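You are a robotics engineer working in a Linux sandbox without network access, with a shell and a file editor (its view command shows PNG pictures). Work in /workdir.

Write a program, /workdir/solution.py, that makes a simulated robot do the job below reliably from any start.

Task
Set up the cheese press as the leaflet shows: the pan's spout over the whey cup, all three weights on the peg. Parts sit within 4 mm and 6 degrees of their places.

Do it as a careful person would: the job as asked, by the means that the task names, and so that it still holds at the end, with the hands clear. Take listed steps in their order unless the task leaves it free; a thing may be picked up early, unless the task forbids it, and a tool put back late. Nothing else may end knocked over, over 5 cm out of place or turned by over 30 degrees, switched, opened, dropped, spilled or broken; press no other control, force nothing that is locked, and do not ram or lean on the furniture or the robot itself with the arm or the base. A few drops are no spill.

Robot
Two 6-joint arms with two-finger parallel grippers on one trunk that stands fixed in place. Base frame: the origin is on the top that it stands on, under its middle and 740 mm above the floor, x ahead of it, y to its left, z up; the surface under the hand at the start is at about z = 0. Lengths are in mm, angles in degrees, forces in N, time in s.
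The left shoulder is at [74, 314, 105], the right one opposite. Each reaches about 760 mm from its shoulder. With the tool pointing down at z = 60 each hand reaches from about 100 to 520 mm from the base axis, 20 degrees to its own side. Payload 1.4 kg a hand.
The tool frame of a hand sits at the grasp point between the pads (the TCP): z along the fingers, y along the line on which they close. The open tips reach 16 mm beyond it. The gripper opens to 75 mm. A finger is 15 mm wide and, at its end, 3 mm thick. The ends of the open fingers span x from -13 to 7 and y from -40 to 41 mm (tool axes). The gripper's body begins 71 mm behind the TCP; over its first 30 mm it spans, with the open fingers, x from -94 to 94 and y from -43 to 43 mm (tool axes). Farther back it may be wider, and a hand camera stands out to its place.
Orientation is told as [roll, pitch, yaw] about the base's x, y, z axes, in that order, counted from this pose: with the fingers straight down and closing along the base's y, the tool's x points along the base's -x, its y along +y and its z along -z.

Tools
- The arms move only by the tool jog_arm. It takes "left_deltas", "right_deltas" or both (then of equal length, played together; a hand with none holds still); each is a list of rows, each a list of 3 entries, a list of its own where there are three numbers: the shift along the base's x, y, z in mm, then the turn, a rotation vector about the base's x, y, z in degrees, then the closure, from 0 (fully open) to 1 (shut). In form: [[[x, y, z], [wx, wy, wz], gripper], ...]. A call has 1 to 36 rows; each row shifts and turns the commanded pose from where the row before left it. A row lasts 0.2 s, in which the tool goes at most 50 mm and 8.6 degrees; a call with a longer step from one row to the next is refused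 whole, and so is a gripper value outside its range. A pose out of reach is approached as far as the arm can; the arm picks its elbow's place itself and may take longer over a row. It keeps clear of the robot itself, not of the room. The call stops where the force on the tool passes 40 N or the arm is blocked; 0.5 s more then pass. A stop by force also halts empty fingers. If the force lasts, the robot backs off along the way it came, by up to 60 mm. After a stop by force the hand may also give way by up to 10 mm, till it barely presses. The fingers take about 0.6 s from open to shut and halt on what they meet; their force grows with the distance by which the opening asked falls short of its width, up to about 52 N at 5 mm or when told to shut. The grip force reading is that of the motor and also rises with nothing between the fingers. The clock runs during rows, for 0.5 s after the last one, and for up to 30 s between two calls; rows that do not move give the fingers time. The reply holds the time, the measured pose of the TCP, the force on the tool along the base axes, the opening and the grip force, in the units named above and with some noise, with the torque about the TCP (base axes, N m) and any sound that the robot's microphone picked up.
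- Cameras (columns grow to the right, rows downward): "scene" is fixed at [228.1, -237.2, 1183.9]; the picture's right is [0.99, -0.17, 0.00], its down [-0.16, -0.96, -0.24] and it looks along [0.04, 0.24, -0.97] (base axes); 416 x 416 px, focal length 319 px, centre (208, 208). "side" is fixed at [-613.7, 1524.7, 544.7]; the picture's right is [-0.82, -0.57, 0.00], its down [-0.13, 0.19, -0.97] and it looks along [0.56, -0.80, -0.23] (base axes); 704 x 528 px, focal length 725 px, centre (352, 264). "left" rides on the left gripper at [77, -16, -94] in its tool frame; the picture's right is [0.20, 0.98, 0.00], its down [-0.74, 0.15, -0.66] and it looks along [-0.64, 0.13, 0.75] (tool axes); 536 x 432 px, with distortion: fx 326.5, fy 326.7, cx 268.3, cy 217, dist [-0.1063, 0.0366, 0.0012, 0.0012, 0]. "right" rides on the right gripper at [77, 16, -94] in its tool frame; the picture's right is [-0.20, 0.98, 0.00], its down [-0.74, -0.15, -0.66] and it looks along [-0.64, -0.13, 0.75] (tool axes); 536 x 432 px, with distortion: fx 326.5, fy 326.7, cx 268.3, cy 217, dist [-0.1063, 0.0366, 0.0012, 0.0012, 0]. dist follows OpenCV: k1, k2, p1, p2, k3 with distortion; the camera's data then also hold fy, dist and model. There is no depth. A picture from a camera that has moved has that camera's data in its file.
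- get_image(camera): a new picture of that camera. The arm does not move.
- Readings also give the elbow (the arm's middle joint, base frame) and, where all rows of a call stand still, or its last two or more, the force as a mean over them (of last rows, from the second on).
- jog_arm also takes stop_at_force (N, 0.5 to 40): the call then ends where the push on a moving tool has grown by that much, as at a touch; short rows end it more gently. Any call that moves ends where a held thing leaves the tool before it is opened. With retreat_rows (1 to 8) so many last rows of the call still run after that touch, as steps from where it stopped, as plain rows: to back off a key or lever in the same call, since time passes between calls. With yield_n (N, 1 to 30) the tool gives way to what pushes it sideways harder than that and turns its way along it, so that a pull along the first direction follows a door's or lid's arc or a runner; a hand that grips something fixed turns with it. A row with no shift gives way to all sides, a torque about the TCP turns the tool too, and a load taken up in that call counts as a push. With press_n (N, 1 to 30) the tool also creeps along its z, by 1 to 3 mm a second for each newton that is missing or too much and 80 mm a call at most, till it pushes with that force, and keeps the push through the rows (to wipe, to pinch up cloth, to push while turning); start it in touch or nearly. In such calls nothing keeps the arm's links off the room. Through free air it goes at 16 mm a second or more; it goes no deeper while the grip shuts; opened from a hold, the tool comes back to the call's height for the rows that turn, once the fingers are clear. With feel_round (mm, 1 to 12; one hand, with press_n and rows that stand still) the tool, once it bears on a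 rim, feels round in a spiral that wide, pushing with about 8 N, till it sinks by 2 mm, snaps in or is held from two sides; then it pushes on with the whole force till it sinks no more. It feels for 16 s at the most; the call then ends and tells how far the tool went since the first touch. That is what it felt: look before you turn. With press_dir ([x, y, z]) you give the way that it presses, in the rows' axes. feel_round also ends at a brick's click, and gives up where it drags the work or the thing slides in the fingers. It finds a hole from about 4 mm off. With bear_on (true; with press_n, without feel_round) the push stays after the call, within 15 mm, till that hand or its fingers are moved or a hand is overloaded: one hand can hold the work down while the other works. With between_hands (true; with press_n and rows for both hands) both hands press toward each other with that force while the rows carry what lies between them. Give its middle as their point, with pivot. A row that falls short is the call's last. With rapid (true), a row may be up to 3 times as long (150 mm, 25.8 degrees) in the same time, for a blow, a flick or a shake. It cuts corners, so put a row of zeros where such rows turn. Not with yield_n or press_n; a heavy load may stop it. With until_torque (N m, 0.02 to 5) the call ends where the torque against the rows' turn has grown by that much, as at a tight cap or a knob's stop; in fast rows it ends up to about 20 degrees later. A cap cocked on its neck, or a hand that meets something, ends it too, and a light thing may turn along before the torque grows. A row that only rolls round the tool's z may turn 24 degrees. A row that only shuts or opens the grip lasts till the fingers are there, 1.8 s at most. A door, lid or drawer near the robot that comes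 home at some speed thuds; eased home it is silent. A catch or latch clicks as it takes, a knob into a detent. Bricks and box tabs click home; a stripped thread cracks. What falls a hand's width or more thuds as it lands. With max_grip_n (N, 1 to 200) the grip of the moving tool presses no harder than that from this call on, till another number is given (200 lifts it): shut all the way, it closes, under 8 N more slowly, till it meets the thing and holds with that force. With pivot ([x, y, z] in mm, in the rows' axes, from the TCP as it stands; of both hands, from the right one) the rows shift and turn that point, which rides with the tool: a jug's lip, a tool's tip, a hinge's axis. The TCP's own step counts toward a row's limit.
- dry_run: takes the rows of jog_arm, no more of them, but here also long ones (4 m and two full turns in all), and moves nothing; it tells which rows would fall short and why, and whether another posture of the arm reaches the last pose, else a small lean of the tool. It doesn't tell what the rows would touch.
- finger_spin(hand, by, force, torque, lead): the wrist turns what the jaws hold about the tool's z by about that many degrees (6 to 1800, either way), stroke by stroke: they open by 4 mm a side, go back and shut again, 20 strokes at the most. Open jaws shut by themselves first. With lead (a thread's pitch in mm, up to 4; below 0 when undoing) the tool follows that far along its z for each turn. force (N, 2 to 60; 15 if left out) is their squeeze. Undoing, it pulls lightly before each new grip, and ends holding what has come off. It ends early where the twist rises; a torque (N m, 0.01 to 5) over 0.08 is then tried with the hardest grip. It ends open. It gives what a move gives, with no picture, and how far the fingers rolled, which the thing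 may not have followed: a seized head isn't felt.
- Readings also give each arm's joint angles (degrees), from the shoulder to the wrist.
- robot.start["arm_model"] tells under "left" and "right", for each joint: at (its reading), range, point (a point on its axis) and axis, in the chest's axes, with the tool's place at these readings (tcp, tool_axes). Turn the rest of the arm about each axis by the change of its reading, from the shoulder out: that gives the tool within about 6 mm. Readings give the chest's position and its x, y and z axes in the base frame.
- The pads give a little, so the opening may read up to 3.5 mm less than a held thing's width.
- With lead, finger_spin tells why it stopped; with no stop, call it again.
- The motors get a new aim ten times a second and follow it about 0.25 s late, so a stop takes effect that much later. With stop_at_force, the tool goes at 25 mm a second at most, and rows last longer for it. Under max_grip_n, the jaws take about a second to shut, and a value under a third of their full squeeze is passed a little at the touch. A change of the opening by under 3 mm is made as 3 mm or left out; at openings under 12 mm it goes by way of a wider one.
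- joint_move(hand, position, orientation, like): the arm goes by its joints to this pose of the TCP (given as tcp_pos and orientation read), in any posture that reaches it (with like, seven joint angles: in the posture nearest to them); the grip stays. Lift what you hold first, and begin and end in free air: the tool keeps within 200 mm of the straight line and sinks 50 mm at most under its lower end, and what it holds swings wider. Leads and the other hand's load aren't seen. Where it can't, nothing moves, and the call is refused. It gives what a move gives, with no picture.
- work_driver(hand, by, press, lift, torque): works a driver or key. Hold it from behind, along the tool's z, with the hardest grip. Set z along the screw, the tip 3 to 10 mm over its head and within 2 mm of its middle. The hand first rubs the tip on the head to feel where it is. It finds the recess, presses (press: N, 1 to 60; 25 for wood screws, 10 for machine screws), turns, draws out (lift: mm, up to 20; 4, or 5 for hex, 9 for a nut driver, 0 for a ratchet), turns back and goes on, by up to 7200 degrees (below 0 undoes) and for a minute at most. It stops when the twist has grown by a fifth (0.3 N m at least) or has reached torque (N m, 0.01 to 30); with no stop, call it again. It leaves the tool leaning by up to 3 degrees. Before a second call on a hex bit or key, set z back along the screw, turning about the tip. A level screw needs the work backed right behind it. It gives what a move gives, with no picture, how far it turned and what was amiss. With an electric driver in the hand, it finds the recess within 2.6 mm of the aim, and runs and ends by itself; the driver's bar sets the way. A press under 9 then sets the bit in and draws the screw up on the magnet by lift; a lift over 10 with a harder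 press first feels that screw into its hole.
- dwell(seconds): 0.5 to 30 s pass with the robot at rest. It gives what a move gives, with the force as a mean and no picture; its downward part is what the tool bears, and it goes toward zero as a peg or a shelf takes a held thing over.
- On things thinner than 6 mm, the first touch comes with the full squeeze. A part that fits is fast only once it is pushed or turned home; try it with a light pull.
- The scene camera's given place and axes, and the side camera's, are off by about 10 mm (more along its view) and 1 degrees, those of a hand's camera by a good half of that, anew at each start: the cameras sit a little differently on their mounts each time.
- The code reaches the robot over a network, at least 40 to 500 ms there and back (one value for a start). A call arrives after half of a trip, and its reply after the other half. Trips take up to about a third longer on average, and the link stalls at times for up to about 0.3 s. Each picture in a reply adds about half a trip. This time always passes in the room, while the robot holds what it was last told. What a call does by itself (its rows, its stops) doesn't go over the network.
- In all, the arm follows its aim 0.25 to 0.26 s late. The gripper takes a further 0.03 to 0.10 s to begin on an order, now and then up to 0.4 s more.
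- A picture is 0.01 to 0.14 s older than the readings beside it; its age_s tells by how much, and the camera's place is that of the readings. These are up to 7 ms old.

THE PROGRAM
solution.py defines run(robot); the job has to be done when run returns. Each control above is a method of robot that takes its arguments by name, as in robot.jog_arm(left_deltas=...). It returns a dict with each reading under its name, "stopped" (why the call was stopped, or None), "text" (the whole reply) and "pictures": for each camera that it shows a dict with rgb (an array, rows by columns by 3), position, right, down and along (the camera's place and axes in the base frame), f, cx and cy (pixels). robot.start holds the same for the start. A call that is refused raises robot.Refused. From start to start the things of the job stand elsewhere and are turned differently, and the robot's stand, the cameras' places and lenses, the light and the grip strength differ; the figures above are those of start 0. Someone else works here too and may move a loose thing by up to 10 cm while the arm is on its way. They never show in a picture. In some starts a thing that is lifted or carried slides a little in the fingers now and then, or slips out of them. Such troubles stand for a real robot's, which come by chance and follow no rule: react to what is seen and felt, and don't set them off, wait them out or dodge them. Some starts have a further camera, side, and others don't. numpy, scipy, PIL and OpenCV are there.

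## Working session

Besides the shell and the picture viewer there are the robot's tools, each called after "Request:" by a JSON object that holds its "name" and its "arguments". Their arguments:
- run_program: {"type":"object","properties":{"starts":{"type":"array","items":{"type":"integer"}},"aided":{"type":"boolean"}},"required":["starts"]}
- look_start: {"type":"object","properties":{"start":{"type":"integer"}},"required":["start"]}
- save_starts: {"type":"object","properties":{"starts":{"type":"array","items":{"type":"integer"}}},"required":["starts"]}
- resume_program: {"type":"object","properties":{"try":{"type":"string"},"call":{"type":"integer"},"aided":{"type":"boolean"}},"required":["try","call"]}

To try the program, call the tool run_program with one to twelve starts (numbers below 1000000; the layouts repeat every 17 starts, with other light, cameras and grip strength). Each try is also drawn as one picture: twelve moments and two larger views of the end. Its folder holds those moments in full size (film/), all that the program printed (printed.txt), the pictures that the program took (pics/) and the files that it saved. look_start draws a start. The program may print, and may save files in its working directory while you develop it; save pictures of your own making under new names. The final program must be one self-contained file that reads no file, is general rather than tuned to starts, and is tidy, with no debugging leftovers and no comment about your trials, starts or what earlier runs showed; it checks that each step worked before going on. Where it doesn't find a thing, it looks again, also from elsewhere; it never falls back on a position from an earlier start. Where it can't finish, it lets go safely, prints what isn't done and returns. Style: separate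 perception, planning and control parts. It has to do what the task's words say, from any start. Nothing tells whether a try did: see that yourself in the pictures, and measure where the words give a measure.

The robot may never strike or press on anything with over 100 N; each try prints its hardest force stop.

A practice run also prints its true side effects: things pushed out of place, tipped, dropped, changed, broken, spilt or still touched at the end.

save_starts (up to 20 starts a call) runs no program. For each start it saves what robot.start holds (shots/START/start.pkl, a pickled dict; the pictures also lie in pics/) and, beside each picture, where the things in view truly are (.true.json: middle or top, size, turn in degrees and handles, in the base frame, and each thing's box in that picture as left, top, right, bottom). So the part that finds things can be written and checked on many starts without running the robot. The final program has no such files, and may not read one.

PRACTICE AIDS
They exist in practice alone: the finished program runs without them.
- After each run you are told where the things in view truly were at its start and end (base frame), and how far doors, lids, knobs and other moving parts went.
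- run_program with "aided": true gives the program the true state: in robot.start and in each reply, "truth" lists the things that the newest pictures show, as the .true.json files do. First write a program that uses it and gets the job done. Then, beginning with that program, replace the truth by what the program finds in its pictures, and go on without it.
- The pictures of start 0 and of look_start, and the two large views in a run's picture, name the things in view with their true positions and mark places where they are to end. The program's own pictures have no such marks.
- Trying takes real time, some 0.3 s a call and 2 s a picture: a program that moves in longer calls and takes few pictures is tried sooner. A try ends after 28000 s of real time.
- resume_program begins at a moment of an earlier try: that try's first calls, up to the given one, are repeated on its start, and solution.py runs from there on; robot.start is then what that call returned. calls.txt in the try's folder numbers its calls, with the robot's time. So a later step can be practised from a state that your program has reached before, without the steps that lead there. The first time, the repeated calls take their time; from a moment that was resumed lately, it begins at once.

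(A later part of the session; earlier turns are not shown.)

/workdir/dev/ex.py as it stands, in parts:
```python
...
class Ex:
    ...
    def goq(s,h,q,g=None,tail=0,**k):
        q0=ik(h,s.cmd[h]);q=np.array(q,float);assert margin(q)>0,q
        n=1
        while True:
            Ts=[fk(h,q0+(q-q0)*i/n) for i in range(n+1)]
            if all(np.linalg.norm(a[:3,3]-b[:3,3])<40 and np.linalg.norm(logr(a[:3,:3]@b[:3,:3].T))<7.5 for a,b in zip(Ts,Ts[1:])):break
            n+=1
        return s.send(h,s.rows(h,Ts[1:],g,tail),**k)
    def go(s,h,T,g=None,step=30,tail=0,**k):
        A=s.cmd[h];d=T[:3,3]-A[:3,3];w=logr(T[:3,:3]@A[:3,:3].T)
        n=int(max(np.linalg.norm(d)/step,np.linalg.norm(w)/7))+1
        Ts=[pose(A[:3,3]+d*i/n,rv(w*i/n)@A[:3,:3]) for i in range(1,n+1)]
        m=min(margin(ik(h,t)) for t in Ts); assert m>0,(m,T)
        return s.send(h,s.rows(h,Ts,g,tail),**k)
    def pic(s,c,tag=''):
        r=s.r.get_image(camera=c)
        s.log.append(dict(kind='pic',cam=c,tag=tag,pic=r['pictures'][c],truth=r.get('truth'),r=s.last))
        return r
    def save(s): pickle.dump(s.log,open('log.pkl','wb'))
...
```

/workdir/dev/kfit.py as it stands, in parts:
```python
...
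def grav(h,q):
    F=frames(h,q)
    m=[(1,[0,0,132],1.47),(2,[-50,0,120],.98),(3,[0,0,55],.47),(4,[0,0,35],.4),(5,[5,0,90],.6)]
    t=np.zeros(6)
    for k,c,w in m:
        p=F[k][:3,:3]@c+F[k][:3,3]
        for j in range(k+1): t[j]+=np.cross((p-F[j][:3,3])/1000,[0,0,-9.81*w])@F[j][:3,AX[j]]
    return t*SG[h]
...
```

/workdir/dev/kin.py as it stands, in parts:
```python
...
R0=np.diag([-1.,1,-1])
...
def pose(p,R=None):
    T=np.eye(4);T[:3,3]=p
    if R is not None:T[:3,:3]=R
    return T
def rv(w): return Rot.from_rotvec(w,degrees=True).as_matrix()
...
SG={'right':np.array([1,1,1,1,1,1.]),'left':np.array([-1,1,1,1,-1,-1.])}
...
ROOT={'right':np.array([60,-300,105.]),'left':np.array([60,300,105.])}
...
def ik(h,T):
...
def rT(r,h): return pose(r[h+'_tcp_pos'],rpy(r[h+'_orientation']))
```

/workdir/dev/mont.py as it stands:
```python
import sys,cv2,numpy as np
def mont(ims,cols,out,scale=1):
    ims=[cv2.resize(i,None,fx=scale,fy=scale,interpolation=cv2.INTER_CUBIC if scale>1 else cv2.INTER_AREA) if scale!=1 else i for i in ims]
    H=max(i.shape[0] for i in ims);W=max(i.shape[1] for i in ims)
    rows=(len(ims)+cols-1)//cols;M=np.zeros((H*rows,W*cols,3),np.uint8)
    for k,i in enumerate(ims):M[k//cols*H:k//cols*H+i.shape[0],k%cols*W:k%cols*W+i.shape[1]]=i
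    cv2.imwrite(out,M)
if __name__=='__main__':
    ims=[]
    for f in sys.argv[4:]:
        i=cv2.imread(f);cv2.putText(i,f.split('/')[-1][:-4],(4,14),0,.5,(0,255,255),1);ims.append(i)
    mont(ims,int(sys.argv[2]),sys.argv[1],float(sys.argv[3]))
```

View /workdir/tmp/a.png

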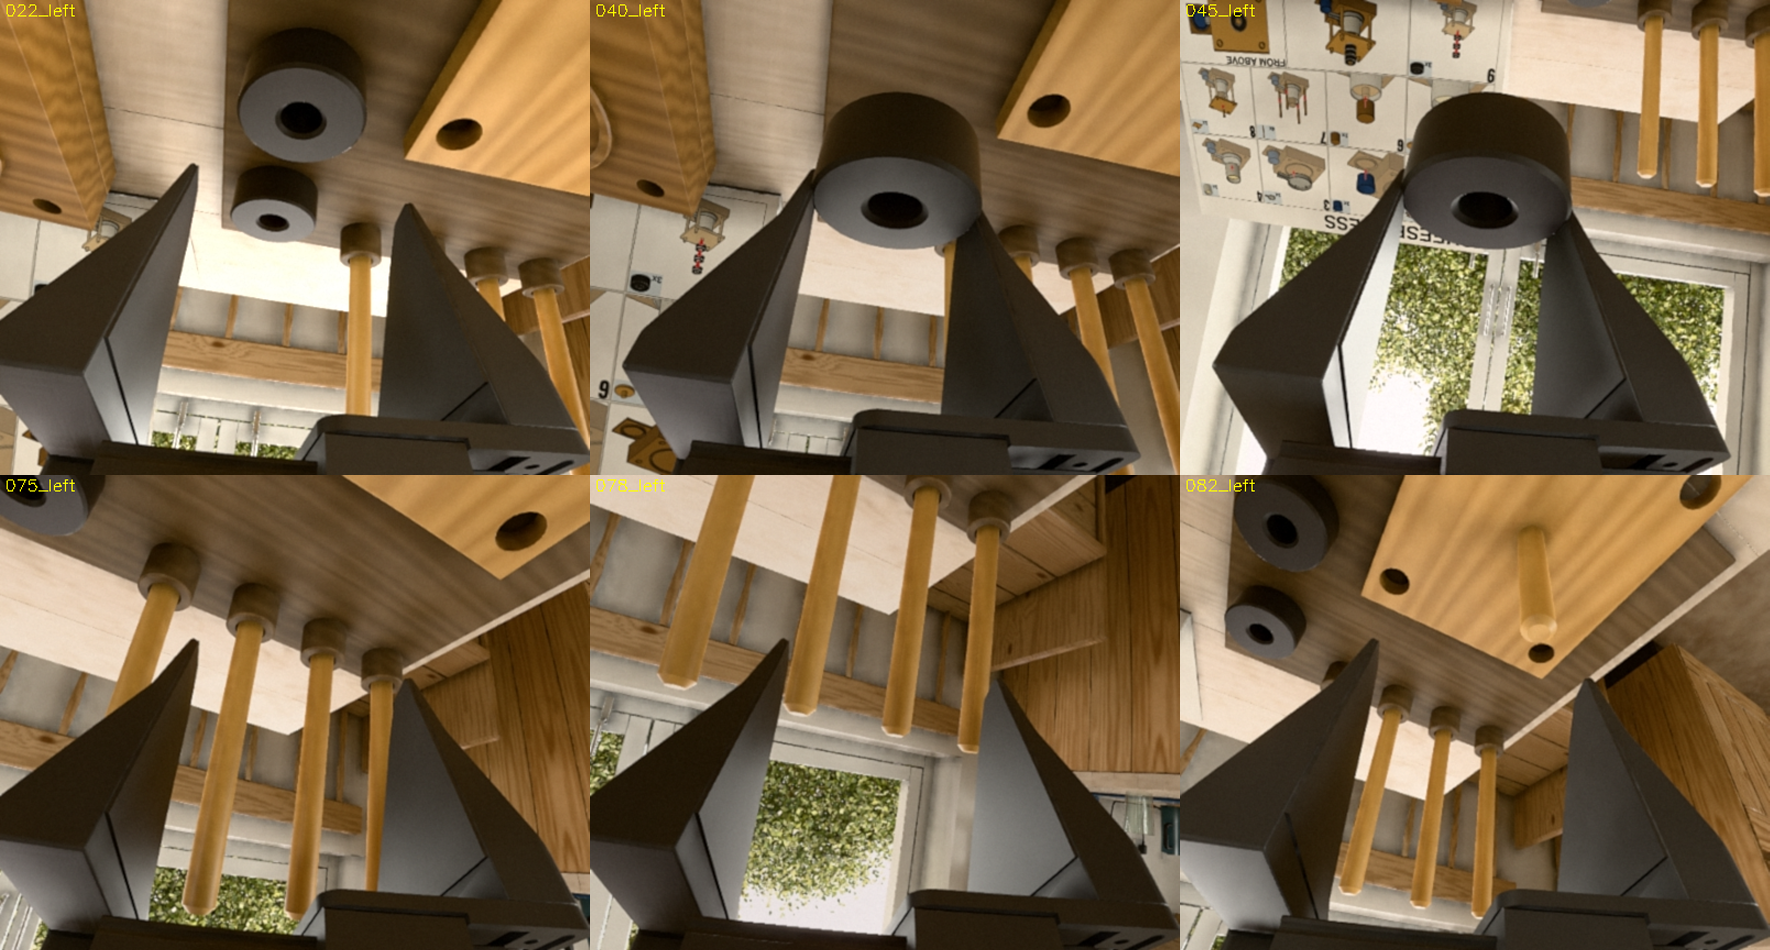

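```bash
cd /workdir/dev; python3 - <<'EOF'
from kfit import *
for run in('005_start0','005_start1','005_start6'):
  L=pickle.load(open(f'/workdir/runs/{run}/log.pkl','rb'))
  for h in('left','right'):
    M=[l for l in L if l['kind']=='move' and l['hand']==h]
    c=np.array([ik(h,l['cmd']) for l in M]);m=np.array([ik(h,rT(l['r'],h)) for l in M]);g=np.array([grav(h,q) for q in m])
    d=np.diff(c,axis=0);e=(c-m)[1:];g=g[1:]
    out=[]
    for j in range(6):
        k=np.abs(d[:,j])>3;A=np.c_[np.sign(d[k,j]),np.ones(k.sum())]
        x=np.linalg.lstsq(A,e[k,j],rcond=None)[0];out.append('b%.2f o%.2f s%.2f'%(*x,(e[k,j]-A@x).std()))
    print(run,h,' | '.join(out))
    if run=='005_start1' and h=='left':
        for j in(1,2,3): print([(round(a,1),round(b,2),round(c,1)) for a,b,c in zip(d[:,j].tolist(),e[:,j].tolist(),g[:,j].tolist())])
EOF
```

```text
005_start0 left b0.43 o0.07 s0.27 | b0.28 o-0.13 s0.31 | b0.43 o0.19 s0.26 | b0.58 o-0.16 s0.40 | b0.44 o0.02 s0.19 | b0.34 o0.11 s0.39
005_start0 right b0.29 o0.05 s0.18 | b0.70 o0.03 s0.21 | b0.46 o-0.18 s0.43 | b0.54 o0.03 s0.34 | b0.56 o0.03 s0.10 | b0.53 o0.08 s0.23
005_start1 left b0.20 o0.11 s0.20 | b0.58 o0.12 s0.18 | b0.55 o-0.16 s0.14 | b0.70 o-0.10 s0.14 | b0.46 o0.00 s0.17 | b0.39 o0.16 s0.24
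[(-17.5, -0.54, 3.3), (15.2, 0.77, 5.0), (-23.3, -0.32, 2.3), (35.1, 1.03, 6.5), (13.1, 0.73, 7.9), (-20.0, -0.79, 5.7), (-0.2, -0.56, 6.0), (-17.9, -0.25, 3.4), (-10.8, -0.41, 2.4), (25.8, 0.49, 5.0), (-15.6, -0.43, 3.7), (11.3, 0.61, 4.8), (11.5, 0.58, 6.0), (-21.5, -0.75, 3.5), (20.6, 0.67, 5.8), (-4.9, -0.4, 5.7), (-11.9, -0.25, 3.9), (0.0, -0.06, 3.9)]
[(22.3, 0.31, 5.6), (-13.0, -0.67, 5.3), (29.0, 0.43, 5.7), (-32.5, -0.92, 5.1), (-13.7, -0.69, 4.7), (22.3, 0.41, 5.1), (-14.3, -0.66, 5.5), (11.3, 0.17, 5.4), (19.5, 0.59, 5.9), (-26.0, -0.52, 5.0), (19.4, 0.52, 5.8), (-17.3, -0.73, 5.4), (-20.3, -0.66, 5.0), (23.9, 0.51, 5.4), (-25.3, -0.57, 4.9), (20.2, 0.15, 5.3), (-10.6, -0.9, 5.3), (0.0, -0.11, 5.3)]
[(-27.2, -0.79, 0.8), (12.3, 0.6, 0.4), (-26.3, -0.8, 0.8), (24.2, 0.64, 0.3), (18.8, 0.56, -0.2), (-22.9, -0.56, 0.2), (0.6, -0.26, 0.7), (2.5, 0.59, 0.8), (-20.7, -1.08, 1.1), (32.9, 0.42, 0.2), (-29.8, -0.96, 0.9), (16.9, 0.76, 0.7), (18.0, 0.71, 0.4), (-17.9, -0.85, 0.8), (20.0, 0.53, 0.5), (-19.8, -0.63, 0.5), (-2.1, -0.45, 1.1), (0.0, -0.43, 1.1)]
005_start1 right b0.22 o0.06 s0.10 | b0.85 o-0.09 s0.15 | b0.64 o-0.05 s0.27 | b0.72 o0.03 s0.31 | b0.55 o0.00 s0.10 | b0.36 o0.11 s0.19
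005_start6 left b0.23 o-0.00 s0.15 | b0.34 o0.04 s0.16 | b0.52 o-0.11 s0.14 | b0.63 o0.05 s0.17 | b0.55 o0.05 s0.14 | b0.52 o-0.08 s0.16
005_start6 right b0.24 o-0.03 s0.08 | b0.67 o-0.19 s0.16 | b0.57 o0.04 s0.21 | b0.77 o-0.09 s0.18 | b0.46 o-0.06 s0.09 | b0.41 o-0.00 s0.14
```

```bash
cd /workdir
cat > solution.py <<'EOF'
import sys; sys.path.insert(0,'/workdir/dev')
from ex import *
sys.stdout=open('out.txt','w',buffering=1)
def cyl(h,phi,r,z,th,az=0):
    return pose(ROOT[h]*[1,1,0]+[r*np.cos(np.radians(phi)),r*np.sin(np.radians(phi)),z],rv([0,0,phi+az])@rv([0,-th,0])@R0)
def run(robot):
    e=Ex(robot)
    for h in('left','right'):
        T=e.cmd[h].copy();T[2,3]=155;e.go(h,T)
        e.goq(h,ik(h,cyl(h,ik(h,T)[0]*SG[h][0],240,175,5)))
        e.goq(h,[-100,-5,100,70,90,0])
    e.pic('scene','parked')
    for h,sg in(('left',1),('right',-1)):
        for phi,r,z,th in((35,230,170,3),(0,230,170,3),(-35,230,170,3),(0,330,165,3),(-55,300,200,20)):
            e.goq(h,ik(h,cyl(h,sg*phi,r,z,th)),tail=1);e.pic(h,'survey')
        e.goq(h,ik(h,cyl(h,0,230,175,5)))
    e.save()
EOF
```

```text
(no output)
```

Request:
{"name": "run_program", "arguments": {"starts": [17,19,20,22,23,24,25,26,27,29,32,33], "aided": true}}

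```text
start 17: the program crashed; ended at 5 s after 3 calls; force stops 0; side effects: none; picture: runs/008_start17/film.png
truly, at the start (base frame, mm): cheese press base middle [297.0, 138.0, 27.0], turned -8.0 degrees; guide post middle [504.0, 553.0, 101.0], turned -90.0 degrees; guide post middle [504.0, 498.0, 101.0], turned -90.0 degrees; guide post middle [504.0, 443.0, 101.0], turned -90.0 degrees; guide post middle [504.0, 388.0, 101.0], turned -90.0 degrees; whey cup middle [231.0, -482.0, 28.0], turned -23.0 degrees; drip pan middle [267.0, -210.0, 18.0], turned -114.0 degrees; filled cheese mould middle [429.0, -242.0, 48.0], turned -159.0 degrees; round follower middle [430.0, -395.0, 27.0], turned -90.0 degrees; pusher block middle [322.0, -391.0, 31.0], turned 161.0 degrees; pressing plate middle [329.0, 472.0, 61.0], turned -90.0 degrees; iron weight middle [226.0, 312.0, 18.0], turned 40.0 degrees; iron weight middle [313.0, 291.0, 21.0], turned -180.0 degrees; iron weight middle [469.0, 316.0, 21.0], turned -90.0 degrees; right press board middle [345.0, -365.0, 4.0], turned -90.0 degrees; left press board middle [389.0, 427.0, 17.0], turned -90.0 degrees
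truly, at the end (base frame, mm): cheese press base middle [297.0, 138.0, 27.0], turned -8.0 degrees; guide post middle [504.0, 553.0, 101.0], turned -90.0 degrees; guide post middle [504.0, 498.0, 101.0], turned -90.0 degrees; guide post middle [504.0, 443.0, 101.0], turned -90.0 degrees; guide post middle [504.0, 388.0, 101.0], turned -90.0 degrees; whey cup middle [231.0, -482.0, 28.0], turned -23.0 degrees; drip pan middle [267.0, -210.0, 18.0], turned -114.0 degrees; filled cheese mould middle [429.0, -242.0, 48.0], turned -159.0 degrees; round follower middle [430.0, -395.0, 27.0], turned -90.0 degrees; pusher block middle [322.0, -391.0, 31.0], turned 161.0 degrees; pressing plate middle [329.0, 472.0, 61.0], turned -90.0 degrees; iron weight middle [226.0, 312.0, 18.0], turned 40.0 degrees; iron weight middle [313.0, 291.0, 21.0], turned -180.0 degrees; iron weight middle [469.0, 316.0, 21.0], turned -90.0 degrees; right press board middle [345.0, -365.0, 4.0], turned -90.0 degrees; washing basin middle [616.0, -450.0, 43.0], turned -90.0 degrees
Traceback (most recent call last):
  File "solution.py", line 9, in run
    T=e.cmd[h].copy();T[2,3]=155;e.go(h,T)
                                 ~~~~^^^^^
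  File "/workdir/dev/ex.py", line 35, in go
    m=min(margin(ik(h,t)) for t in Ts); assert m>0,(m,T)
                                               ^^^
AssertionError: (np.float64(-1.789311148389217), array([[  -1.  ,    0.  ,   -0.02,  398.9 ],
       [   0.  ,    1.  ,    0.01, -294.4 ],
       [   0.02,    0.01,   -1.  ,  155.  ],
       [   0.  ,    0.  ,    0.  ,    1.  ]]))

start 19: the program crashed; ended at 5 s after 3 calls; force stops 0; side effects: none; picture: runs/008_start19/film.png
truly, at the start (base frame, mm): cheese press base middle [333.0, 94.0, 27.0], turned 176.0 degrees; guide post middle [503.0, 552.0, 101.0], turned -89.0 degrees; guide post middle [504.0, 497.0, 101.0], turned -89.0 degrees; guide post middle [505.0, 442.0, 101.0], turned -89.0 degrees; guide post middle [506.0, 387.0, 101.0], turned -89.0 degrees; whey cup middle [295.0, -484.0, 28.0], turned -174.0 degrees; drip pan middle [238.0, -339.0, 18.0], turned 61.0 degrees; filled cheese mould middle [402.0, -284.0, 48.0], turned -86.0 degrees; round follower middle [419.0, -398.0, 27.0], turned -86.0 degrees; pusher block middle [180.0, -511.0, 28.0], turned -109.0 degrees; pressing plate middle [357.0, 476.0, 61.0], turned -86.0 degrees; iron weight middle [250.0, 316.0, 21.0], turned -59.0 degrees; iron weight middle [388.0, 294.0, 21.0], turned -21.0 degrees; iron weight middle [472.0, 314.0, 21.0], turned -89.0 degrees; right press board middle [333.0, -374.0, 4.0], turned -86.0 degrees; left press board middle [390.0, 425.0, 17.0], turned -89.0 degrees
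truly, at the end (base frame, mm): cheese press base middle [333.0, 94.0, 27.0], turned 176.0 degrees; guide post middle [503.0, 552.0, 101.0], turned -89.0 degrees; guide post middle [504.0, 497.0, 101.0], turned -89.0 degrees; guide post middle [505.0, 442.0, 101.0], turned -89.0 degrees; guide post middle [506.0, 387.0, 101.0], turned -89.0 degrees; whey cup middle [295.0, -484.0, 28.0], turned -174.0 degrees; drip pan middle [238.0, -339.0, 18.0], turned 61.0 degrees; filled cheese mould middle [402.0, -284.0, 48.0], turned -86.0 degrees; round follower middle [419.0, -398.0, 27.0], turned -86.0 degrees; pusher block middle [180.0, -511.0, 28.0], turned -109.0 degrees; pressing plate middle [357.0, 476.0, 61.0], turned -86.0 degrees; iron weight middle [250.0, 316.0, 21.0], turned -59.0 degrees; iron weight middle [388.0, 294.0, 21.0], turned -21.0 degrees; iron weight middle [472.0, 314.0, 21.0], turned -89.0 degrees; right press board middle [333.0, -374.0, 4.0], turned -86.0 degrees; washing basin middle [616.0, -450.0, 43.0], turned -90.0 degrees
Traceback (most recent call last):
  File "solution.py", line 9, in run
    T=e.cmd[h].copy();T[2,3]=155;e.go(h,T)
                                 ~~~~^^^^^
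  File "/workdir/dev/ex.py", line 35, in go
    m=min(margin(ik(h,t)) for t in Ts); assert m>0,(m,T)
                                               ^^^
AssertionError: (np.float64(-2.148636157642443), array([[  -1.  ,    0.  ,   -0.03,  396.6 ],
       [   0.  ,    1.  ,    0.01, -295.4 ],
       [   0.03,    0.01,   -1.  ,  155.  ],
       [   0.  ,    0.  ,    0.  ,    1.  ]]))

start 20: the program crashed; ended at 6 s after 3 calls; force stops 0; side effects: none; picture: runs/008_start20/film.png
truly, at the start (base frame, mm): cheese press base middle [330.0, 217.0, 27.0], turned -171.0 degrees; guide post middle [482.0, 638.0, 101.0], turned -90.0 degrees; guide post middle [481.0, 583.0, 101.0], turned -90.0 degrees; guide post middle [481.0, 528.0, 101.0], turned -90.0 degrees; guide post middle [481.0, 473.0, 101.0], turned -90.0 degrees; whey cup middle [182.0, -383.0, 25.0], turned -25.0 degrees; drip pan middle [207.0, -218.0, 18.0], turned -106.0 degrees; filled cheese mould middle [432.0, -182.0, 48.0], turned -174.0 degrees; round follower middle [430.0, -295.0, 27.0], turned -90.0 degrees; pusher block middle [408.0, -389.0, 31.0], turned -171.0 degrees; pressing plate middle [327.0, 574.0, 61.0], turned 5.0 degrees; iron weight middle [265.0, 402.0, 21.0], turned -90.0 degrees; iron weight middle [355.0, 402.0, 21.0], turned -90.0 degrees; iron weight middle [445.0, 401.0, 21.0], turned -90.0 degrees; right press board middle [345.0, -265.0, 4.0], turned -90.0 degrees; left press board middle [366.0, 514.0, 17.0], turned -90.0 degrees
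truly, at the end (base frame, mm): cheese press base middle [330.0, 217.0, 27.0], turned -171.0 degrees; guide post middle [482.0, 638.0, 101.0], turned -90.0 degrees; guide post middle [481.0, 583.0, 101.0], turned -90.0 degrees; guide post middle [481.0, 528.0, 101.0], turned -90.0 degrees; guide post middle [481.0, 473.0, 101.0], turned -90.0 degrees; whey cup middle [182.0, -383.0, 25.0], turned -25.0 degrees; drip pan middle [207.0, -218.0, 18.0], turned -106.0 degrees; filled cheese mould middle [432.0, -182.0, 48.0], turned -174.0 degrees; round follower middle [430.0, -295.0, 27.0], turned -90.0 degrees; pusher block middle [408.0, -389.0, 31.0], turned -171.0 degrees; pressing plate middle [327.0, 574.0, 61.0], turned 5.0 degrees; iron weight middle [265.0, 402.0, 21.0], turned -90.0 degrees; iron weight middle [355.0, 402.0, 21.0], turned -90.0 degrees; iron weight middle [445.0, 401.0, 21.0], turned -90.0 degrees; right press board middle [345.0, -265.0, 4.0], turned -90.0 degrees; washing basin middle [616.0, -350.0, 43.0], turned -90.0 degrees
Traceback (most recent call last):
  File "solution.py", line 9, in run
    T=e.cmd[h].copy();T[2,3]=155;e.go(h,T)
                                 ~~~~^^^^^
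  File "/workdir/dev/ex.py", line 35, in go
    m=min(margin(ik(h,t)) for t in Ts); assert m>0,(m,T)
                                               ^^^
AssertionError: (np.float64(-2.031230714773642), array([[  -1.  ,    0.  ,   -0.02,  398.7 ],
       [   0.  ,    1.  ,    0.01, -294.6 ],
       [   0.02,    0.01,   -1.  ,  155.  ],
       [   0.  ,    0.  ,    0.  ,    1.  ]]))

start 22: the program crashed; ended at 5 s after 3 calls; force stops 0; side effects: none; picture: runs/008_start22/film.png
truly, at the start (base frame, mm): cheese press base middle [350.0, 171.0, 27.0], turned 159.0 degrees; guide post middle [511.0, 607.0, 101.0], turned -92.0 degrees; guide post middle [509.0, 552.0, 101.0], turned -92.0 degrees; guide post middle [508.0, 497.0, 101.0], turned -92.0 degrees; guide post middle [506.0, 442.0, 101.0], turned -92.0 degrees; whey cup middle [317.0, -440.0, 28.0], turned -160.0 degrees; drip pan middle [231.0, -260.0, 18.0], turned 131.0 degrees; filled cheese mould middle [409.0, -183.0, 48.0], turned -147.0 degrees; round follower middle [430.0, -345.0, 27.0], turned -90.0 degrees; pusher block middle [465.0, -451.0, 31.0], turned -91.0 degrees; pressing plate middle [334.0, 532.0, 61.0], turned -92.0 degrees; iron weight middle [232.0, 371.0, 20.0], turned -60.0 degrees; iron weight middle [368.0, 357.0, 21.0], turned -1.0 degrees; iron weight middle [447.0, 355.0, 21.0], turned -12.0 degrees; right press board middle [345.0, -315.0, 4.0], turned -90.0 degrees; left press board middle [392.0, 485.0, 17.0], turned -92.0 degrees
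truly, at the end (base frame, mm): cheese press base middle [350.0, 171.0, 27.0], turned 159.0 degrees; guide post middle [511.0, 607.0, 101.0], turned -92.0 degrees; guide post middle [509.0, 552.0, 101.0], turned -92.0 degrees; guide post middle [508.0, 497.0, 101.0], turned -92.0 degrees; guide post middle [506.0, 442.0, 101.0], turned -92.0 degrees; whey cup middle [317.0, -440.0, 28.0], turned -160.0 degrees; drip pan middle [231.0, -260.0, 18.0], turned 131.0 degrees; filled cheese mould middle [409.0, -183.0, 48.0], turned -147.0 degrees; round follower middle [430.0, -345.0, 27.0], turned -90.0 degrees; pusher block middle [465.0, -451.0, 31.0], turned -91.0 degrees; pressing plate middle [334.0, 532.0, 61.0], turned -92.0 degrees; iron weight middle [232.0, 371.0, 20.0], turned -60.0 degrees; iron weight middle [368.0, 357.0, 21.0], turned -1.0 degrees; iron weight middle [447.0, 355.0, 21.0], turned -12.0 degrees; right press board middle [345.0, -315.0, 4.0], turned -90.0 degrees; washing basin middle [616.0, -400.0, 43.0], turned -90.0 degrees
Traceback (most recent call last):
  File "solution.py", line 9, in run
    T=e.cmd[h].copy();T[2,3]=155;e.go(h,T)
                                 ~~~~^^^^^
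  File "/workdir/dev/ex.py", line 35, in go
    m=min(margin(ik(h,t)) for t in Ts); assert m>0,(m,T)
                                               ^^^
AssertionError: (np.float64(-1.8733041530196743), array([[  -1.  ,    0.  ,   -0.02,  399.5 ],
       [   0.  ,    1.  ,    0.01, -295.1 ],
       [   0.02,    0.01,   -1.  ,  155.  ],
       [   0.  ,    0.  ,    0.  ,    1.  ]]))

start 23: the program crashed; ended at 5 s after 3 calls; force stops 0; side effects: none; picture: runs/008_start23/film.png
truly, at the start (base frame, mm): cheese press base middle [246.0, 127.0, 27.0], turned -172.0 degrees; guide post middle [500.0, 552.0, 101.0], turned -89.0 degrees; guide post middle [501.0, 497.0, 101.0], turned -89.0 degrees; guide post middle [502.0, 442.0, 101.0], turned -89.0 degrees; guide post middle [502.0, 387.0, 101.0], turned -89.0 degrees; whey cup middle [325.0, -268.0, 28.0], turned -14.0 degrees; drip pan middle [186.0, -210.0, 17.0], turned 97.0 degrees; filled cheese mould middle [294.0, -400.0, 48.0], turned -95.0 degrees; round follower middle [428.0, -405.0, 27.0], turned -90.0 degrees; pusher block middle [431.0, -488.0, 31.0], turned 83.0 degrees; pressing plate middle [307.0, 466.0, 61.0], turned 95.0 degrees; iron weight middle [257.0, 295.0, 21.0], turned -63.0 degrees; iron weight middle [356.0, 303.0, 21.0], turned -1.0 degrees; iron weight middle [441.0, 295.0, 21.0], turned -66.0 degrees; right press board middle [343.0, -375.0, 4.0], turned -90.0 degrees; left press board middle [387.0, 426.0, 17.0], turned -89.0 degrees
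truly, at the end (base frame, mm): cheese press base middle [246.0, 127.0, 27.0], turned -172.0 degrees; guide post middle [500.0, 552.0, 101.0], turned -89.0 degrees; guide post middle [501.0, 497.0, 101.0], turned -89.0 degrees; guide post middle [502.0, 442.0, 101.0], turned -89.0 degrees; guide post middle [502.0, 387.0, 101.0], turned -89.0 degrees; whey cup middle [325.0, -268.0, 28.0], turned -14.0 degrees; drip pan middle [186.0, -210.0, 17.0], turned 97.0 degrees; filled cheese mould middle [294.0, -400.0, 48.0], turned -95.0 degrees; round follower middle [428.0, -405.0, 27.0], turned -90.0 degrees; pusher block middle [431.0, -488.0, 31.0], turned 83.0 degrees; pressing plate middle [307.0, 466.0, 61.0], turned 95.0 degrees; iron weight middle [257.0, 295.0, 21.0], turned -63.0 degrees; iron weight middle [356.0, 303.0, 21.0], turned -1.0 degrees; iron weight middle [441.0, 295.0, 21.0], turned -66.0 degrees; right press board middle [343.0, -375.0, 4.0], turned -90.0 degrees; washing basin middle [616.0, -450.0, 43.0], turned -90.0 degrees
Traceback (most recent call last):
  File "solution.py", line 9, in run
    T=e.cmd[h].copy();T[2,3]=155;e.go(h,T)
                                 ~~~~^^^^^
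  File "/workdir/dev/ex.py", line 35, in go
    m=min(margin(ik(h,t)) for t in Ts); assert m>0,(m,T)
                                               ^^^
AssertionError: (np.float64(-1.9361777106865077), array([[  -1.  ,    0.  ,   -0.02,  399.  ],
       [   0.  ,    1.  ,    0.01, -294.9 ],
       [   0.02,    0.01,   -1.  ,  155.  ],
       [   0.  ,    0.  ,    0.  ,    1.  ]]))

start 24: the program crashed; ended at 0 s after 0 calls; force stops 0; side effects: none; picture: runs/008_start24/film.png
truly, at the start (base frame, mm): cheese press base middle [223.0, 100.0, 27.0], turned -174.0 degrees; guide post middle [505.0, 500.0, 101.0], turned -90.0 degrees; guide post middle [505.0, 445.0, 101.0], turned -90.0 degrees; guide post middle [505.0, 390.0, 101.0], turned -90.0 degrees; guide post middle [505.0, 335.0, 101.0], turned -90.0 degrees; whey cup middle [193.0, -533.0, 28.0], turned 43.0 degrees; drip pan middle [236.0, -262.0, 18.0], turned -158.0 degrees; filled cheese mould middle [400.0, -319.0, 48.0], turned -87.0 degrees; round follower middle [417.0, -433.0, 27.0], turned -87.0 degrees; pusher block middle [328.0, -521.0, 31.0], turned -15.0 degrees; pressing plate middle [242.0, 441.0, 61.0], turned -92.0 degrees; iron weight middle [397.0, 342.0, 21.0], turned -116.0 degrees; iron weight middle [380.0, 263.0, 21.0], turned -90.0 degrees; iron weight middle [470.0, 263.0, 21.0], turned -90.0 degrees; right press board middle [330.0, -408.0, 4.0], turned -87.0 degrees; left press board middle [390.0, 375.0, 17.0], turned -90.0 degrees
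truly, at the end (base frame, mm): cheese press base middle [223.0, 100.0, 27.0], turned -174.0 degrees; guide post middle [505.0, 500.0, 101.0], turned -90.0 degrees; guide post middle [505.0, 445.0, 101.0], turned -90.0 degrees; guide post middle [505.0, 390.0, 101.0], turned -90.0 degrees; guide post middle [505.0, 335.0, 101.0], turned -90.0 degrees; whey cup middle [193.0, -533.0, 28.0], turned 43.0 degrees; drip pan middle [236.0, -262.0, 18.0], turned -158.0 degrees; filled cheese mould middle [400.0, -319.0, 48.0], turned -87.0 degrees; round follower middle [417.0, -433.0, 27.0], turned -87.0 degrees; pusher block middle [328.0, -521.0, 31.0], turned -15.0 degrees; pressing plate middle [242.0, 441.0, 61.0], turned -92.0 degrees; iron weight middle [397.0, 342.0, 21.0], turned -116.0 degrees; iron weight middle [380.0, 263.0, 21.0], turned -90.0 degrees; iron weight middle [470.0, 263.0, 21.0], turned -90.0 degrees; right press board middle [330.0, -408.0, 4.0], turned -87.0 degrees; left press board middle [390.0, 375.0, 17.0], turned -90.0 degrees
Traceback (most recent call last):
  File "solution.py", line 9, in run
    T=e.cmd[h].copy();T[2,3]=155;e.go(h,T)
                                 ~~~~^^^^^
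  File "/workdir/dev/ex.py", line 35, in go
    m=min(margin(ik(h,t)) for t in Ts); assert m>0,(m,T)
                                               ^^^
AssertionError: (np.float64(-0.07648761535443782), array([[ -1.  ,  -0.01,   0.02, 320.8 ],
       [ -0.01,   1.  ,   0.01, 544.2 ],
       [ -0.02,   0.01,  -1.  , 155.  ],
       [  0.  ,   0.  ,   0.  ,   1.  ]]))

start 25: the program crashed; ended at 5 s after 3 calls; force stops 0; side effects: none; picture: runs/008_start25/film.png
truly, at the start (base frame, mm): cheese press base middle [374.0, 163.0, 27.0], turned 108.0 degrees; guide post middle [505.0, 650.0, 101.0], turned -90.0 degrees; guide post middle [505.0, 595.0, 101.0], turned -90.0 degrees; guide post middle [505.0, 540.0, 101.0], turned -90.0 degrees; guide post middle [505.0, 485.0, 101.0], turned -90.0 degrees; whey cup middle [292.0, -352.0, 28.0], turned 116.0 degrees; drip pan middle [230.0, -212.0, 18.0], turned 154.0 degrees; filled cheese mould middle [411.0, -178.0, 48.0], turned -89.0 degrees; round follower middle [427.0, -314.0, 27.0], turned -43.0 degrees; pusher block middle [370.0, -424.0, 28.0], turned -178.0 degrees; pressing plate middle [330.0, 570.0, 61.0], turned -90.0 degrees; iron weight middle [241.0, 423.0, 21.0], turned 165.0 degrees; iron weight middle [380.0, 413.0, 21.0], turned -90.0 degrees; iron weight middle [470.0, 413.0, 21.0], turned -90.0 degrees; right press board middle [338.0, -264.0, 4.0], turned -89.0 degrees; left press board middle [390.0, 525.0, 17.0], turned -90.0 degrees
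truly, at the end (base frame, mm): cheese press base middle [374.0, 163.0, 27.0], turned 108.0 degrees; guide post middle [505.0, 650.0, 101.0], turned -90.0 degrees; guide post middle [505.0, 595.0, 101.0], turned -90.0 degrees; guide post middle [505.0, 540.0, 101.0], turned -90.0 degrees; guide post middle [505.0, 485.0, 101.0], turned -90.0 degrees; whey cup middle [292.0, -352.0, 28.0], turned 116.0 degrees; drip pan middle [230.0, -212.0, 18.0], turned 154.0 degrees; filled cheese mould middle [411.0, -178.0, 48.0], turned -89.0 degrees; round follower middle [427.0, -314.0, 27.0], turned -43.0 degrees; pusher block middle [370.0, -424.0, 28.0], turned -178.0 degrees; pressing plate middle [330.0, 570.0, 61.0], turned -90.0 degrees; iron weight middle [241.0, 423.0, 21.0], turned 165.0 degrees; iron weight middle [380.0, 413.0, 21.0], turned -90.0 degrees; iron weight middle [470.0, 413.0, 21.0], turned -90.0 degrees; right press board middle [338.0, -264.0, 4.0], turned -89.0 degrees; washing basin middle [616.0, -350.0, 43.0], turned -90.0 degrees
Traceback (most recent call last):
  File "solution.py", line 9, in run
    T=e.cmd[h].copy();T[2,3]=155;e.go(h,T)
                                 ~~~~^^^^^
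  File "/workdir/dev/ex.py", line 35, in go
    m=min(margin(ik(h,t)) for t in Ts); assert m>0,(m,T)
                                               ^^^
AssertionError: (np.float64(-2.0139943129091478), array([[  -1.  ,    0.01,   -0.02,  398.6 ],
       [   0.01,    1.  ,    0.01, -295.  ],
       [   0.02,    0.01,   -1.  ,  155.  ],
       [   0.  ,    0.  ,    0.  ,    1.  ]]))

start 26: the program crashed; ended at 6 s after 3 calls; force stops 0; side effects: none; picture: runs/008_start26/film.png
truly, at the start (base frame, mm): cheese press base middle [334.0, 157.0, 27.0], turned -88.0 degrees; guide post middle [500.0, 642.0, 101.0], turned -89.0 degrees; guide post middle [500.0, 587.0, 101.0], turned -89.0 degrees; guide post middle [501.0, 532.0, 101.0], turned -89.0 degrees; guide post middle [502.0, 477.0, 101.0], turned -89.0 degrees; whey cup middle [292.0, -378.0, 28.0], turned -30.0 degrees; drip pan middle [202.0, -231.0, 18.0], turned 97.0 degrees; filled cheese mould middle [420.0, -180.0, 48.0], turned -90.0 degrees; round follower middle [385.0, -291.0, 27.0], turned -85.0 degrees; pusher block middle [455.0, -399.0, 31.0], turned 72.0 degrees; pressing plate middle [296.0, 565.0, 61.0], turned -8.0 degrees; iron weight middle [278.0, 400.0, 21.0], turned -5.0 degrees; iron weight middle [379.0, 403.0, 21.0], turned -89.0 degrees; iron weight middle [469.0, 405.0, 21.0], turned -89.0 degrees; right press board middle [345.0, -265.0, 4.0], turned -90.0 degrees; left press board middle [387.0, 515.0, 17.0], turned -89.0 degrees
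truly, at the end (base frame, mm): cheese press base middle [334.0, 157.0, 27.0], turned -88.0 degrees; guide post middle [500.0, 642.0, 101.0], turned -89.0 degrees; guide post middle [500.0, 587.0, 101.0], turned -89.0 degrees; guide post middle [501.0, 532.0, 101.0], turned -89.0 degrees; guide post middle [502.0, 477.0, 101.0], turned -89.0 degrees; whey cup middle [292.0, -378.0, 28.0], turned -30.0 degrees; drip pan middle [202.0, -231.0, 18.0], turned 97.0 degrees; filled cheese mould middle [420.0, -180.0, 48.0], turned -90.0 degrees; round follower middle [385.0, -291.0, 27.0], turned -85.0 degrees; pusher block middle [455.0, -399.0, 31.0], turned 72.0 degrees; pressing plate middle [296.0, 565.0, 61.0], turned -8.0 degrees; iron weight middle [278.0, 400.0, 21.0], turned -5.0 degrees; iron weight middle [379.0, 403.0, 21.0], turned -89.0 degrees; iron weight middle [469.0, 405.0, 21.0], turned -89.0 degrees; right press board middle [345.0, -265.0, 4.0], turned -90.0 degrees; washing basin middle [616.0, -350.0, 43.0], turned -90.0 degrees
Traceback (most recent call last):
  File "solution.py", line 9, in run
    T=e.cmd[h].copy();T[2,3]=155;e.go(h,T)
                                 ~~~~^^^^^
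  File "/workdir/dev/ex.py", line 35, in go
    m=min(margin(ik(h,t)) for t in Ts); assert m>0,(m,T)
                                               ^^^
AssertionError: (np.float64(-1.7914410044379565), array([[  -1.  ,    0.  ,   -0.02,  398.9 ],
       [   0.  ,    1.  ,    0.01, -295.2 ],
       [   0.02,    0.01,   -1.  ,  155.  ],
       [   0.  ,    0.  ,    0.  ,    1.  ]]))

start 27: the program crashed; ended at 5 s after 3 calls; force stops 0; side effects: none; picture: runs/008_start27/film.png
truly, at the start (base frame, mm): cheese press base middle [398.0, 53.0, 27.0], turned -93.0 degrees; guide post middle [500.0, 542.0, 101.0], turned -90.0 degrees; guide post middle [500.0, 487.0, 101.0], turned -90.0 degrees; guide post middle [500.0, 432.0, 101.0], turned -90.0 degrees; guide post middle [499.0, 377.0, 101.0], turned -90.0 degrees; whey cup middle [198.0, -492.0, 28.0], turned -162.0 degrees; drip pan middle [229.0, -202.0, 18.0], turned 128.0 degrees; filled cheese mould middle [408.0, -260.0, 48.0], turned 160.0 degrees; round follower middle [405.0, -381.0, 27.0], turned -89.0 degrees; pusher block middle [343.0, -513.0, 28.0], turned -180.0 degrees; pressing plate middle [312.0, 440.0, 61.0], turned -8.0 degrees; iron weight middle [245.0, 290.0, 21.0], turned 156.0 degrees; iron weight middle [374.0, 305.0, 21.0], turned -90.0 degrees; iron weight middle [464.0, 305.0, 21.0], turned -90.0 degrees; right press board middle [320.0, -352.0, 4.0], turned -89.0 degrees; left press board middle [384.0, 417.0, 17.0], turned -90.0 degrees
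truly, at the end (base frame, mm): cheese press base middle [398.0, 53.0, 27.0], turned -93.0 degrees; guide post middle [500.0, 542.0, 101.0], turned -90.0 degrees; guide post middle [500.0, 487.0, 101.0], turned -90.0 degrees; guide post middle [500.0, 432.0, 101.0], turned -90.0 degrees; guide post middle [499.0, 377.0, 101.0], turned -90.0 degrees; whey cup middle [198.0, -492.0, 28.0], turned -162.0 degrees; drip pan middle [229.0, -202.0, 18.0], turned 128.0 degrees; filled cheese mould middle [408.0, -260.0, 48.0], turned 160.0 degrees; round follower middle [405.0, -381.0, 27.0], turned -89.0 degrees; pusher block middle [343.0, -513.0, 28.0], turned -180.0 degrees; pressing plate middle [312.0, 440.0, 61.0], turned -8.0 degrees; iron weight middle [245.0, 290.0, 21.0], turned 156.0 degrees; iron weight middle [374.0, 305.0, 21.0], turned -90.0 degrees; iron weight middle [464.0, 305.0, 21.0], turned -90.0 degrees; right press board middle [320.0, -352.0, 4.0], turned -89.0 degrees; washing basin middle [616.0, -450.0, 43.0], turned -90.0 degrees
Traceback (most recent call last):
  File "solution.py", line 9, in run
    T=e.cmd[h].copy();T[2,3]=155;e.go(h,T)
                                 ~~~~^^^^^
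  File "/workdir/dev/ex.py", line 35, in go
    m=min(margin(ik(h,t)) for t in Ts); assert m>0,(m,T)
                                               ^^^
AssertionError: (np.float64(-2.275858907398643), array([[  -1.  ,    0.01,   -0.03,  395.6 ],
       [   0.01,    1.  ,    0.01, -294.9 ],
       [   0.03,    0.01,   -1.  ,  155.  ],
       [   0.  ,    0.  ,    0.  ,    1.  ]]))

start 29: the program crashed; ended at 5 s after 3 calls; force stops 0; side effects: none; picture: runs/008_start29/film.png
truly, at the start (base frame, mm): cheese press base middle [349.0, 71.0, 27.0], turned -111.0 degrees; guide post middle [505.0, 550.0, 101.0], turned -90.0 degrees; guide post middle [505.0, 495.0, 101.0], turned -90.0 degrees; guide post middle [505.0, 440.0, 101.0], turned -90.0 degrees; guide post middle [505.0, 385.0, 101.0], turned -90.0 degrees; whey cup middle [261.0, -525.0, 26.0], turned -12.0 degrees; drip pan middle [225.0, -317.0, 18.0], turned 95.0 degrees; filled cheese mould middle [390.0, -271.0, 48.0], turned -172.0 degrees; round follower middle [430.0, -395.0, 27.0], turned -90.0 degrees; pusher block middle [373.0, -499.0, 31.0], turned -168.0 degrees; pressing plate middle [389.0, 452.0, 61.0], turned -90.0 degrees; iron weight middle [235.0, 320.0, 20.0], turned -89.0 degrees; iron weight middle [369.0, 301.0, 21.0], turned -127.0 degrees; iron weight middle [470.0, 313.0, 21.0], turned -90.0 degrees; right press board middle [345.0, -365.0, 4.0], turned -90.0 degrees; left press board middle [390.0, 425.0, 17.0], turned -90.0 degrees
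truly, at the end (base frame, mm): cheese press base middle [349.0, 71.0, 27.0], turned -111.0 degrees; guide post middle [505.0, 550.0, 101.0], turned -90.0 degrees; guide post middle [505.0, 495.0, 101.0], turned -90.0 degrees; guide post middle [505.0, 440.0, 101.0], turned -90.0 degrees; guide post middle [505.0, 385.0, 101.0], turned -90.0 degrees; whey cup middle [261.0, -525.0, 26.0], turned -12.0 degrees; drip pan middle [225.0, -317.0, 18.0], turned 95.0 degrees; filled cheese mould middle [390.0, -271.0, 48.0], turned -172.0 degrees; round follower middle [430.0, -395.0, 27.0], turned -90.0 degrees; pusher block middle [373.0, -499.0, 31.0], turned -168.0 degrees; pressing plate middle [389.0, 452.0, 61.0], turned -90.0 degrees; iron weight middle [235.0, 320.0, 20.0], turned -89.0 degrees; iron weight middle [369.0, 301.0, 21.0], turned -127.0 degrees; iron weight middle [470.0, 313.0, 21.0], turned -90.0 degrees; right press board middle [345.0, -365.0, 4.0], turned -90.0 degrees; washing basin middle [616.0, -450.0, 43.0], turned -90.0 degrees
Traceback (most recent call last):
  File "solution.py", line 9, in run
    T=e.cmd[h].copy();T[2,3]=155;e.go(h,T)
                                 ~~~~^^^^^
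  File "/workdir/dev/ex.py", line 35, in go
    m=min(margin(ik(h,t)) for t in Ts); assert m>0,(m,T)
                                               ^^^
AssertionError: (np.float64(-2.1816788995553935), array([[  -1.  ,    0.  ,   -0.02,  398.8 ],
       [   0.  ,    1.  ,    0.01, -294.9 ],
       [   0.02,    0.01,   -1.  ,  155.  ],
       [   0.  ,    0.  ,    0.  ,    1.  ]]))

start 32: the program crashed; ended at 5 s after 3 calls; force stops 0; side effects: none; picture: runs/008_start32/film.png
truly, at the start (base frame, mm): cheese press base middle [326.0, 71.0, 27.0], turned -103.0 degrees; guide post middle [505.0, 550.0, 101.0], turned -90.0 degrees; guide post middle [505.0, 495.0, 101.0], turned -90.0 degrees; guide post middle [505.0, 440.0, 101.0], turned -90.0 degrees; guide post middle [505.0, 385.0, 101.0], turned -90.0 degrees; whey cup middle [293.0, -474.0, 28.0], turned 20.0 degrees; drip pan middle [257.0, -218.0, 18.0], turned 116.0 degrees; filled cheese mould middle [420.0, -280.0, 48.0], turned -90.0 degrees; round follower middle [432.0, -494.0, 27.0], turned 61.0 degrees; pusher block middle [293.0, -392.0, 31.0], turned -70.0 degrees; pressing plate middle [330.0, 470.0, 61.0], turned -90.0 degrees; iron weight middle [260.0, 307.0, 21.0], turned 122.0 degrees; iron weight middle [385.0, 297.0, 21.0], turned -98.0 degrees; iron weight middle [470.0, 313.0, 21.0], turned -90.0 degrees; right press board middle [345.0, -365.0, 4.0], turned -90.0 degrees; left press board middle [390.0, 425.0, 17.0], turned -90.0 degrees
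truly, at the end (base frame, mm): cheese press base middle [326.0, 71.0, 27.0], turned -103.0 degrees; guide post middle [505.0, 550.0, 101.0], turned -90.0 degrees; guide post middle [505.0, 495.0, 101.0], turned -90.0 degrees; guide post middle [505.0, 440.0, 101.0], turned -90.0 degrees; guide post middle [505.0, 385.0, 101.0], turned -90.0 degrees; whey cup middle [293.0, -474.0, 28.0], turned 20.0 degrees; drip pan middle [257.0, -218.0, 18.0], turned 116.0 degrees; filled cheese mould middle [420.0, -280.0, 48.0], turned -90.0 degrees; round follower middle [432.0, -494.0, 27.0], turned 61.0 degrees; pusher block middle [293.0, -392.0, 31.0], turned -70.0 degrees; pressing plate middle [330.0, 470.0, 61.0], turned -90.0 degrees; iron weight middle [260.0, 307.0, 21.0], turned 122.0 degrees; iron weight middle [385.0, 297.0, 21.0], turned -98.0 degrees; iron weight middle [470.0, 313.0, 21.0], turned -90.0 degrees; right press board middle [345.0, -365.0, 4.0], turned -90.0 degrees; washing basin middle [616.0, -450.0, 43.0], turned -90.0 degrees
Traceback (most recent call last):
  File "solution.py", line 9, in run
    T=e.cmd[h].copy();T[2,3]=155;e.go(h,T)
                                 ~~~~^^^^^
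  File "/workdir/dev/ex.py", line 35, in go
    m=min(margin(ik(h,t)) for t in Ts); assert m>0,(m,T)
                                               ^^^
AssertionError: (np.float64(-1.8733041530196743), array([[  -1.  ,    0.  ,   -0.02,  399.5 ],
       [   0.  ,    1.  ,    0.01, -295.1 ],
       [   0.02,    0.01,   -1.  ,  155.  ],
       [   0.  ,    0.  ,    0.  ,    1.  ]]))

start 33: the program crashed; ended at 5 s after 3 calls; force stops 0; side effects: none; picture: runs/008_start33/film.png
truly, at the start (base frame, mm): cheese press base middle [246.0, 102.0, 27.0], turned -122.0 degrees; guide post middle [505.0, 550.0, 101.0], turned -90.0 degrees; guide post middle [505.0, 495.0, 101.0], turned -90.0 degrees; guide post middle [505.0, 440.0, 101.0], turned -90.0 degrees; guide post middle [505.0, 385.0, 101.0], turned -90.0 degrees; whey cup middle [268.0, -490.0, 28.0], turned 81.0 degrees; drip pan middle [257.0, -214.0, 18.0], turned -61.0 degrees; filled cheese mould middle [411.0, -234.0, 48.0], turned -178.0 degrees; round follower middle [448.0, -485.0, 27.0], turned -173.0 degrees; pusher block middle [183.0, -462.0, 28.0], turned 26.0 degrees; pressing plate middle [286.0, 470.0, 61.0], turned -156.0 degrees; iron weight middle [290.0, 313.0, 21.0], turned -90.0 degrees; iron weight middle [380.0, 313.0, 21.0], turned -90.0 degrees; iron weight middle [469.0, 289.0, 21.0], turned -140.0 degrees; right press board middle [345.0, -365.0, 4.0], turned -90.0 degrees; left press board middle [390.0, 425.0, 17.0], turned -90.0 degrees
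truly, at the end (base frame, mm): cheese press base middle [246.0, 102.0, 27.0], turned -122.0 degrees; guide post middle [505.0, 550.0, 101.0], turned -90.0 degrees; guide post middle [505.0, 495.0, 101.0], turned -90.0 degrees; guide post middle [505.0, 440.0, 101.0], turned -90.0 degrees; guide post middle [505.0, 385.0, 101.0], turned -90.0 degrees; whey cup middle [268.0, -490.0, 28.0], turned 81.0 degrees; drip pan middle [257.0, -214.0, 18.0], turned -61.0 degrees; filled cheese mould middle [411.0, -234.0, 48.0], turned -178.0 degrees; round follower middle [448.0, -485.0, 27.0], turned -173.0 degrees; pusher block middle [183.0, -462.0, 28.0], turned 26.0 degrees; pressing plate middle [286.0, 470.0, 61.0], turned -156.0 degrees; iron weight middle [290.0, 313.0, 21.0], turned -90.0 degrees; iron weight middle [380.0, 313.0, 21.0], turned -90.0 degrees; iron weight middle [469.0, 289.0, 21.0], turned -140.0 degrees; right press board middle [345.0, -365.0, 4.0], turned -90.0 degrees; washing basin middle [616.0, -450.0, 43.0], turned -90.0 degrees
Traceback (most recent call last):
  File "solution.py", line 9, in run
    T=e.cmd[h].copy();T[2,3]=155;e.go(h,T)
                                 ~~~~^^^^^
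  File "/workdir/dev/ex.py", line 35, in go
    m=min(margin(ik(h,t)) for t in Ts); assert m>0,(m,T)
                                               ^^^
AssertionError: (np.float64(-1.5747451565428179), array([[  -1.  ,    0.  ,   -0.01,  400.3 ],
       [   0.  ,    1.  ,    0.01, -294.6 ],
       [   0.01,    0.01,   -1.  ,  155.  ],
       [   0.  ,    0.  ,    0.  ,    1.  ]]))
```

```bash
cd /workdir; ls -l --time-style=full-iso runs/008*/log.pkl | cut -c40-; cat runs/008*/out.txt | head; python3 dev/mont.py tmp/a.png 4 1 $(for d in runs/008*; do ls $d/pics/*_scene.png | tail -1; done)
```

```text
ls: cannot access 'runs/008*/log.pkl': No such file or directory
```

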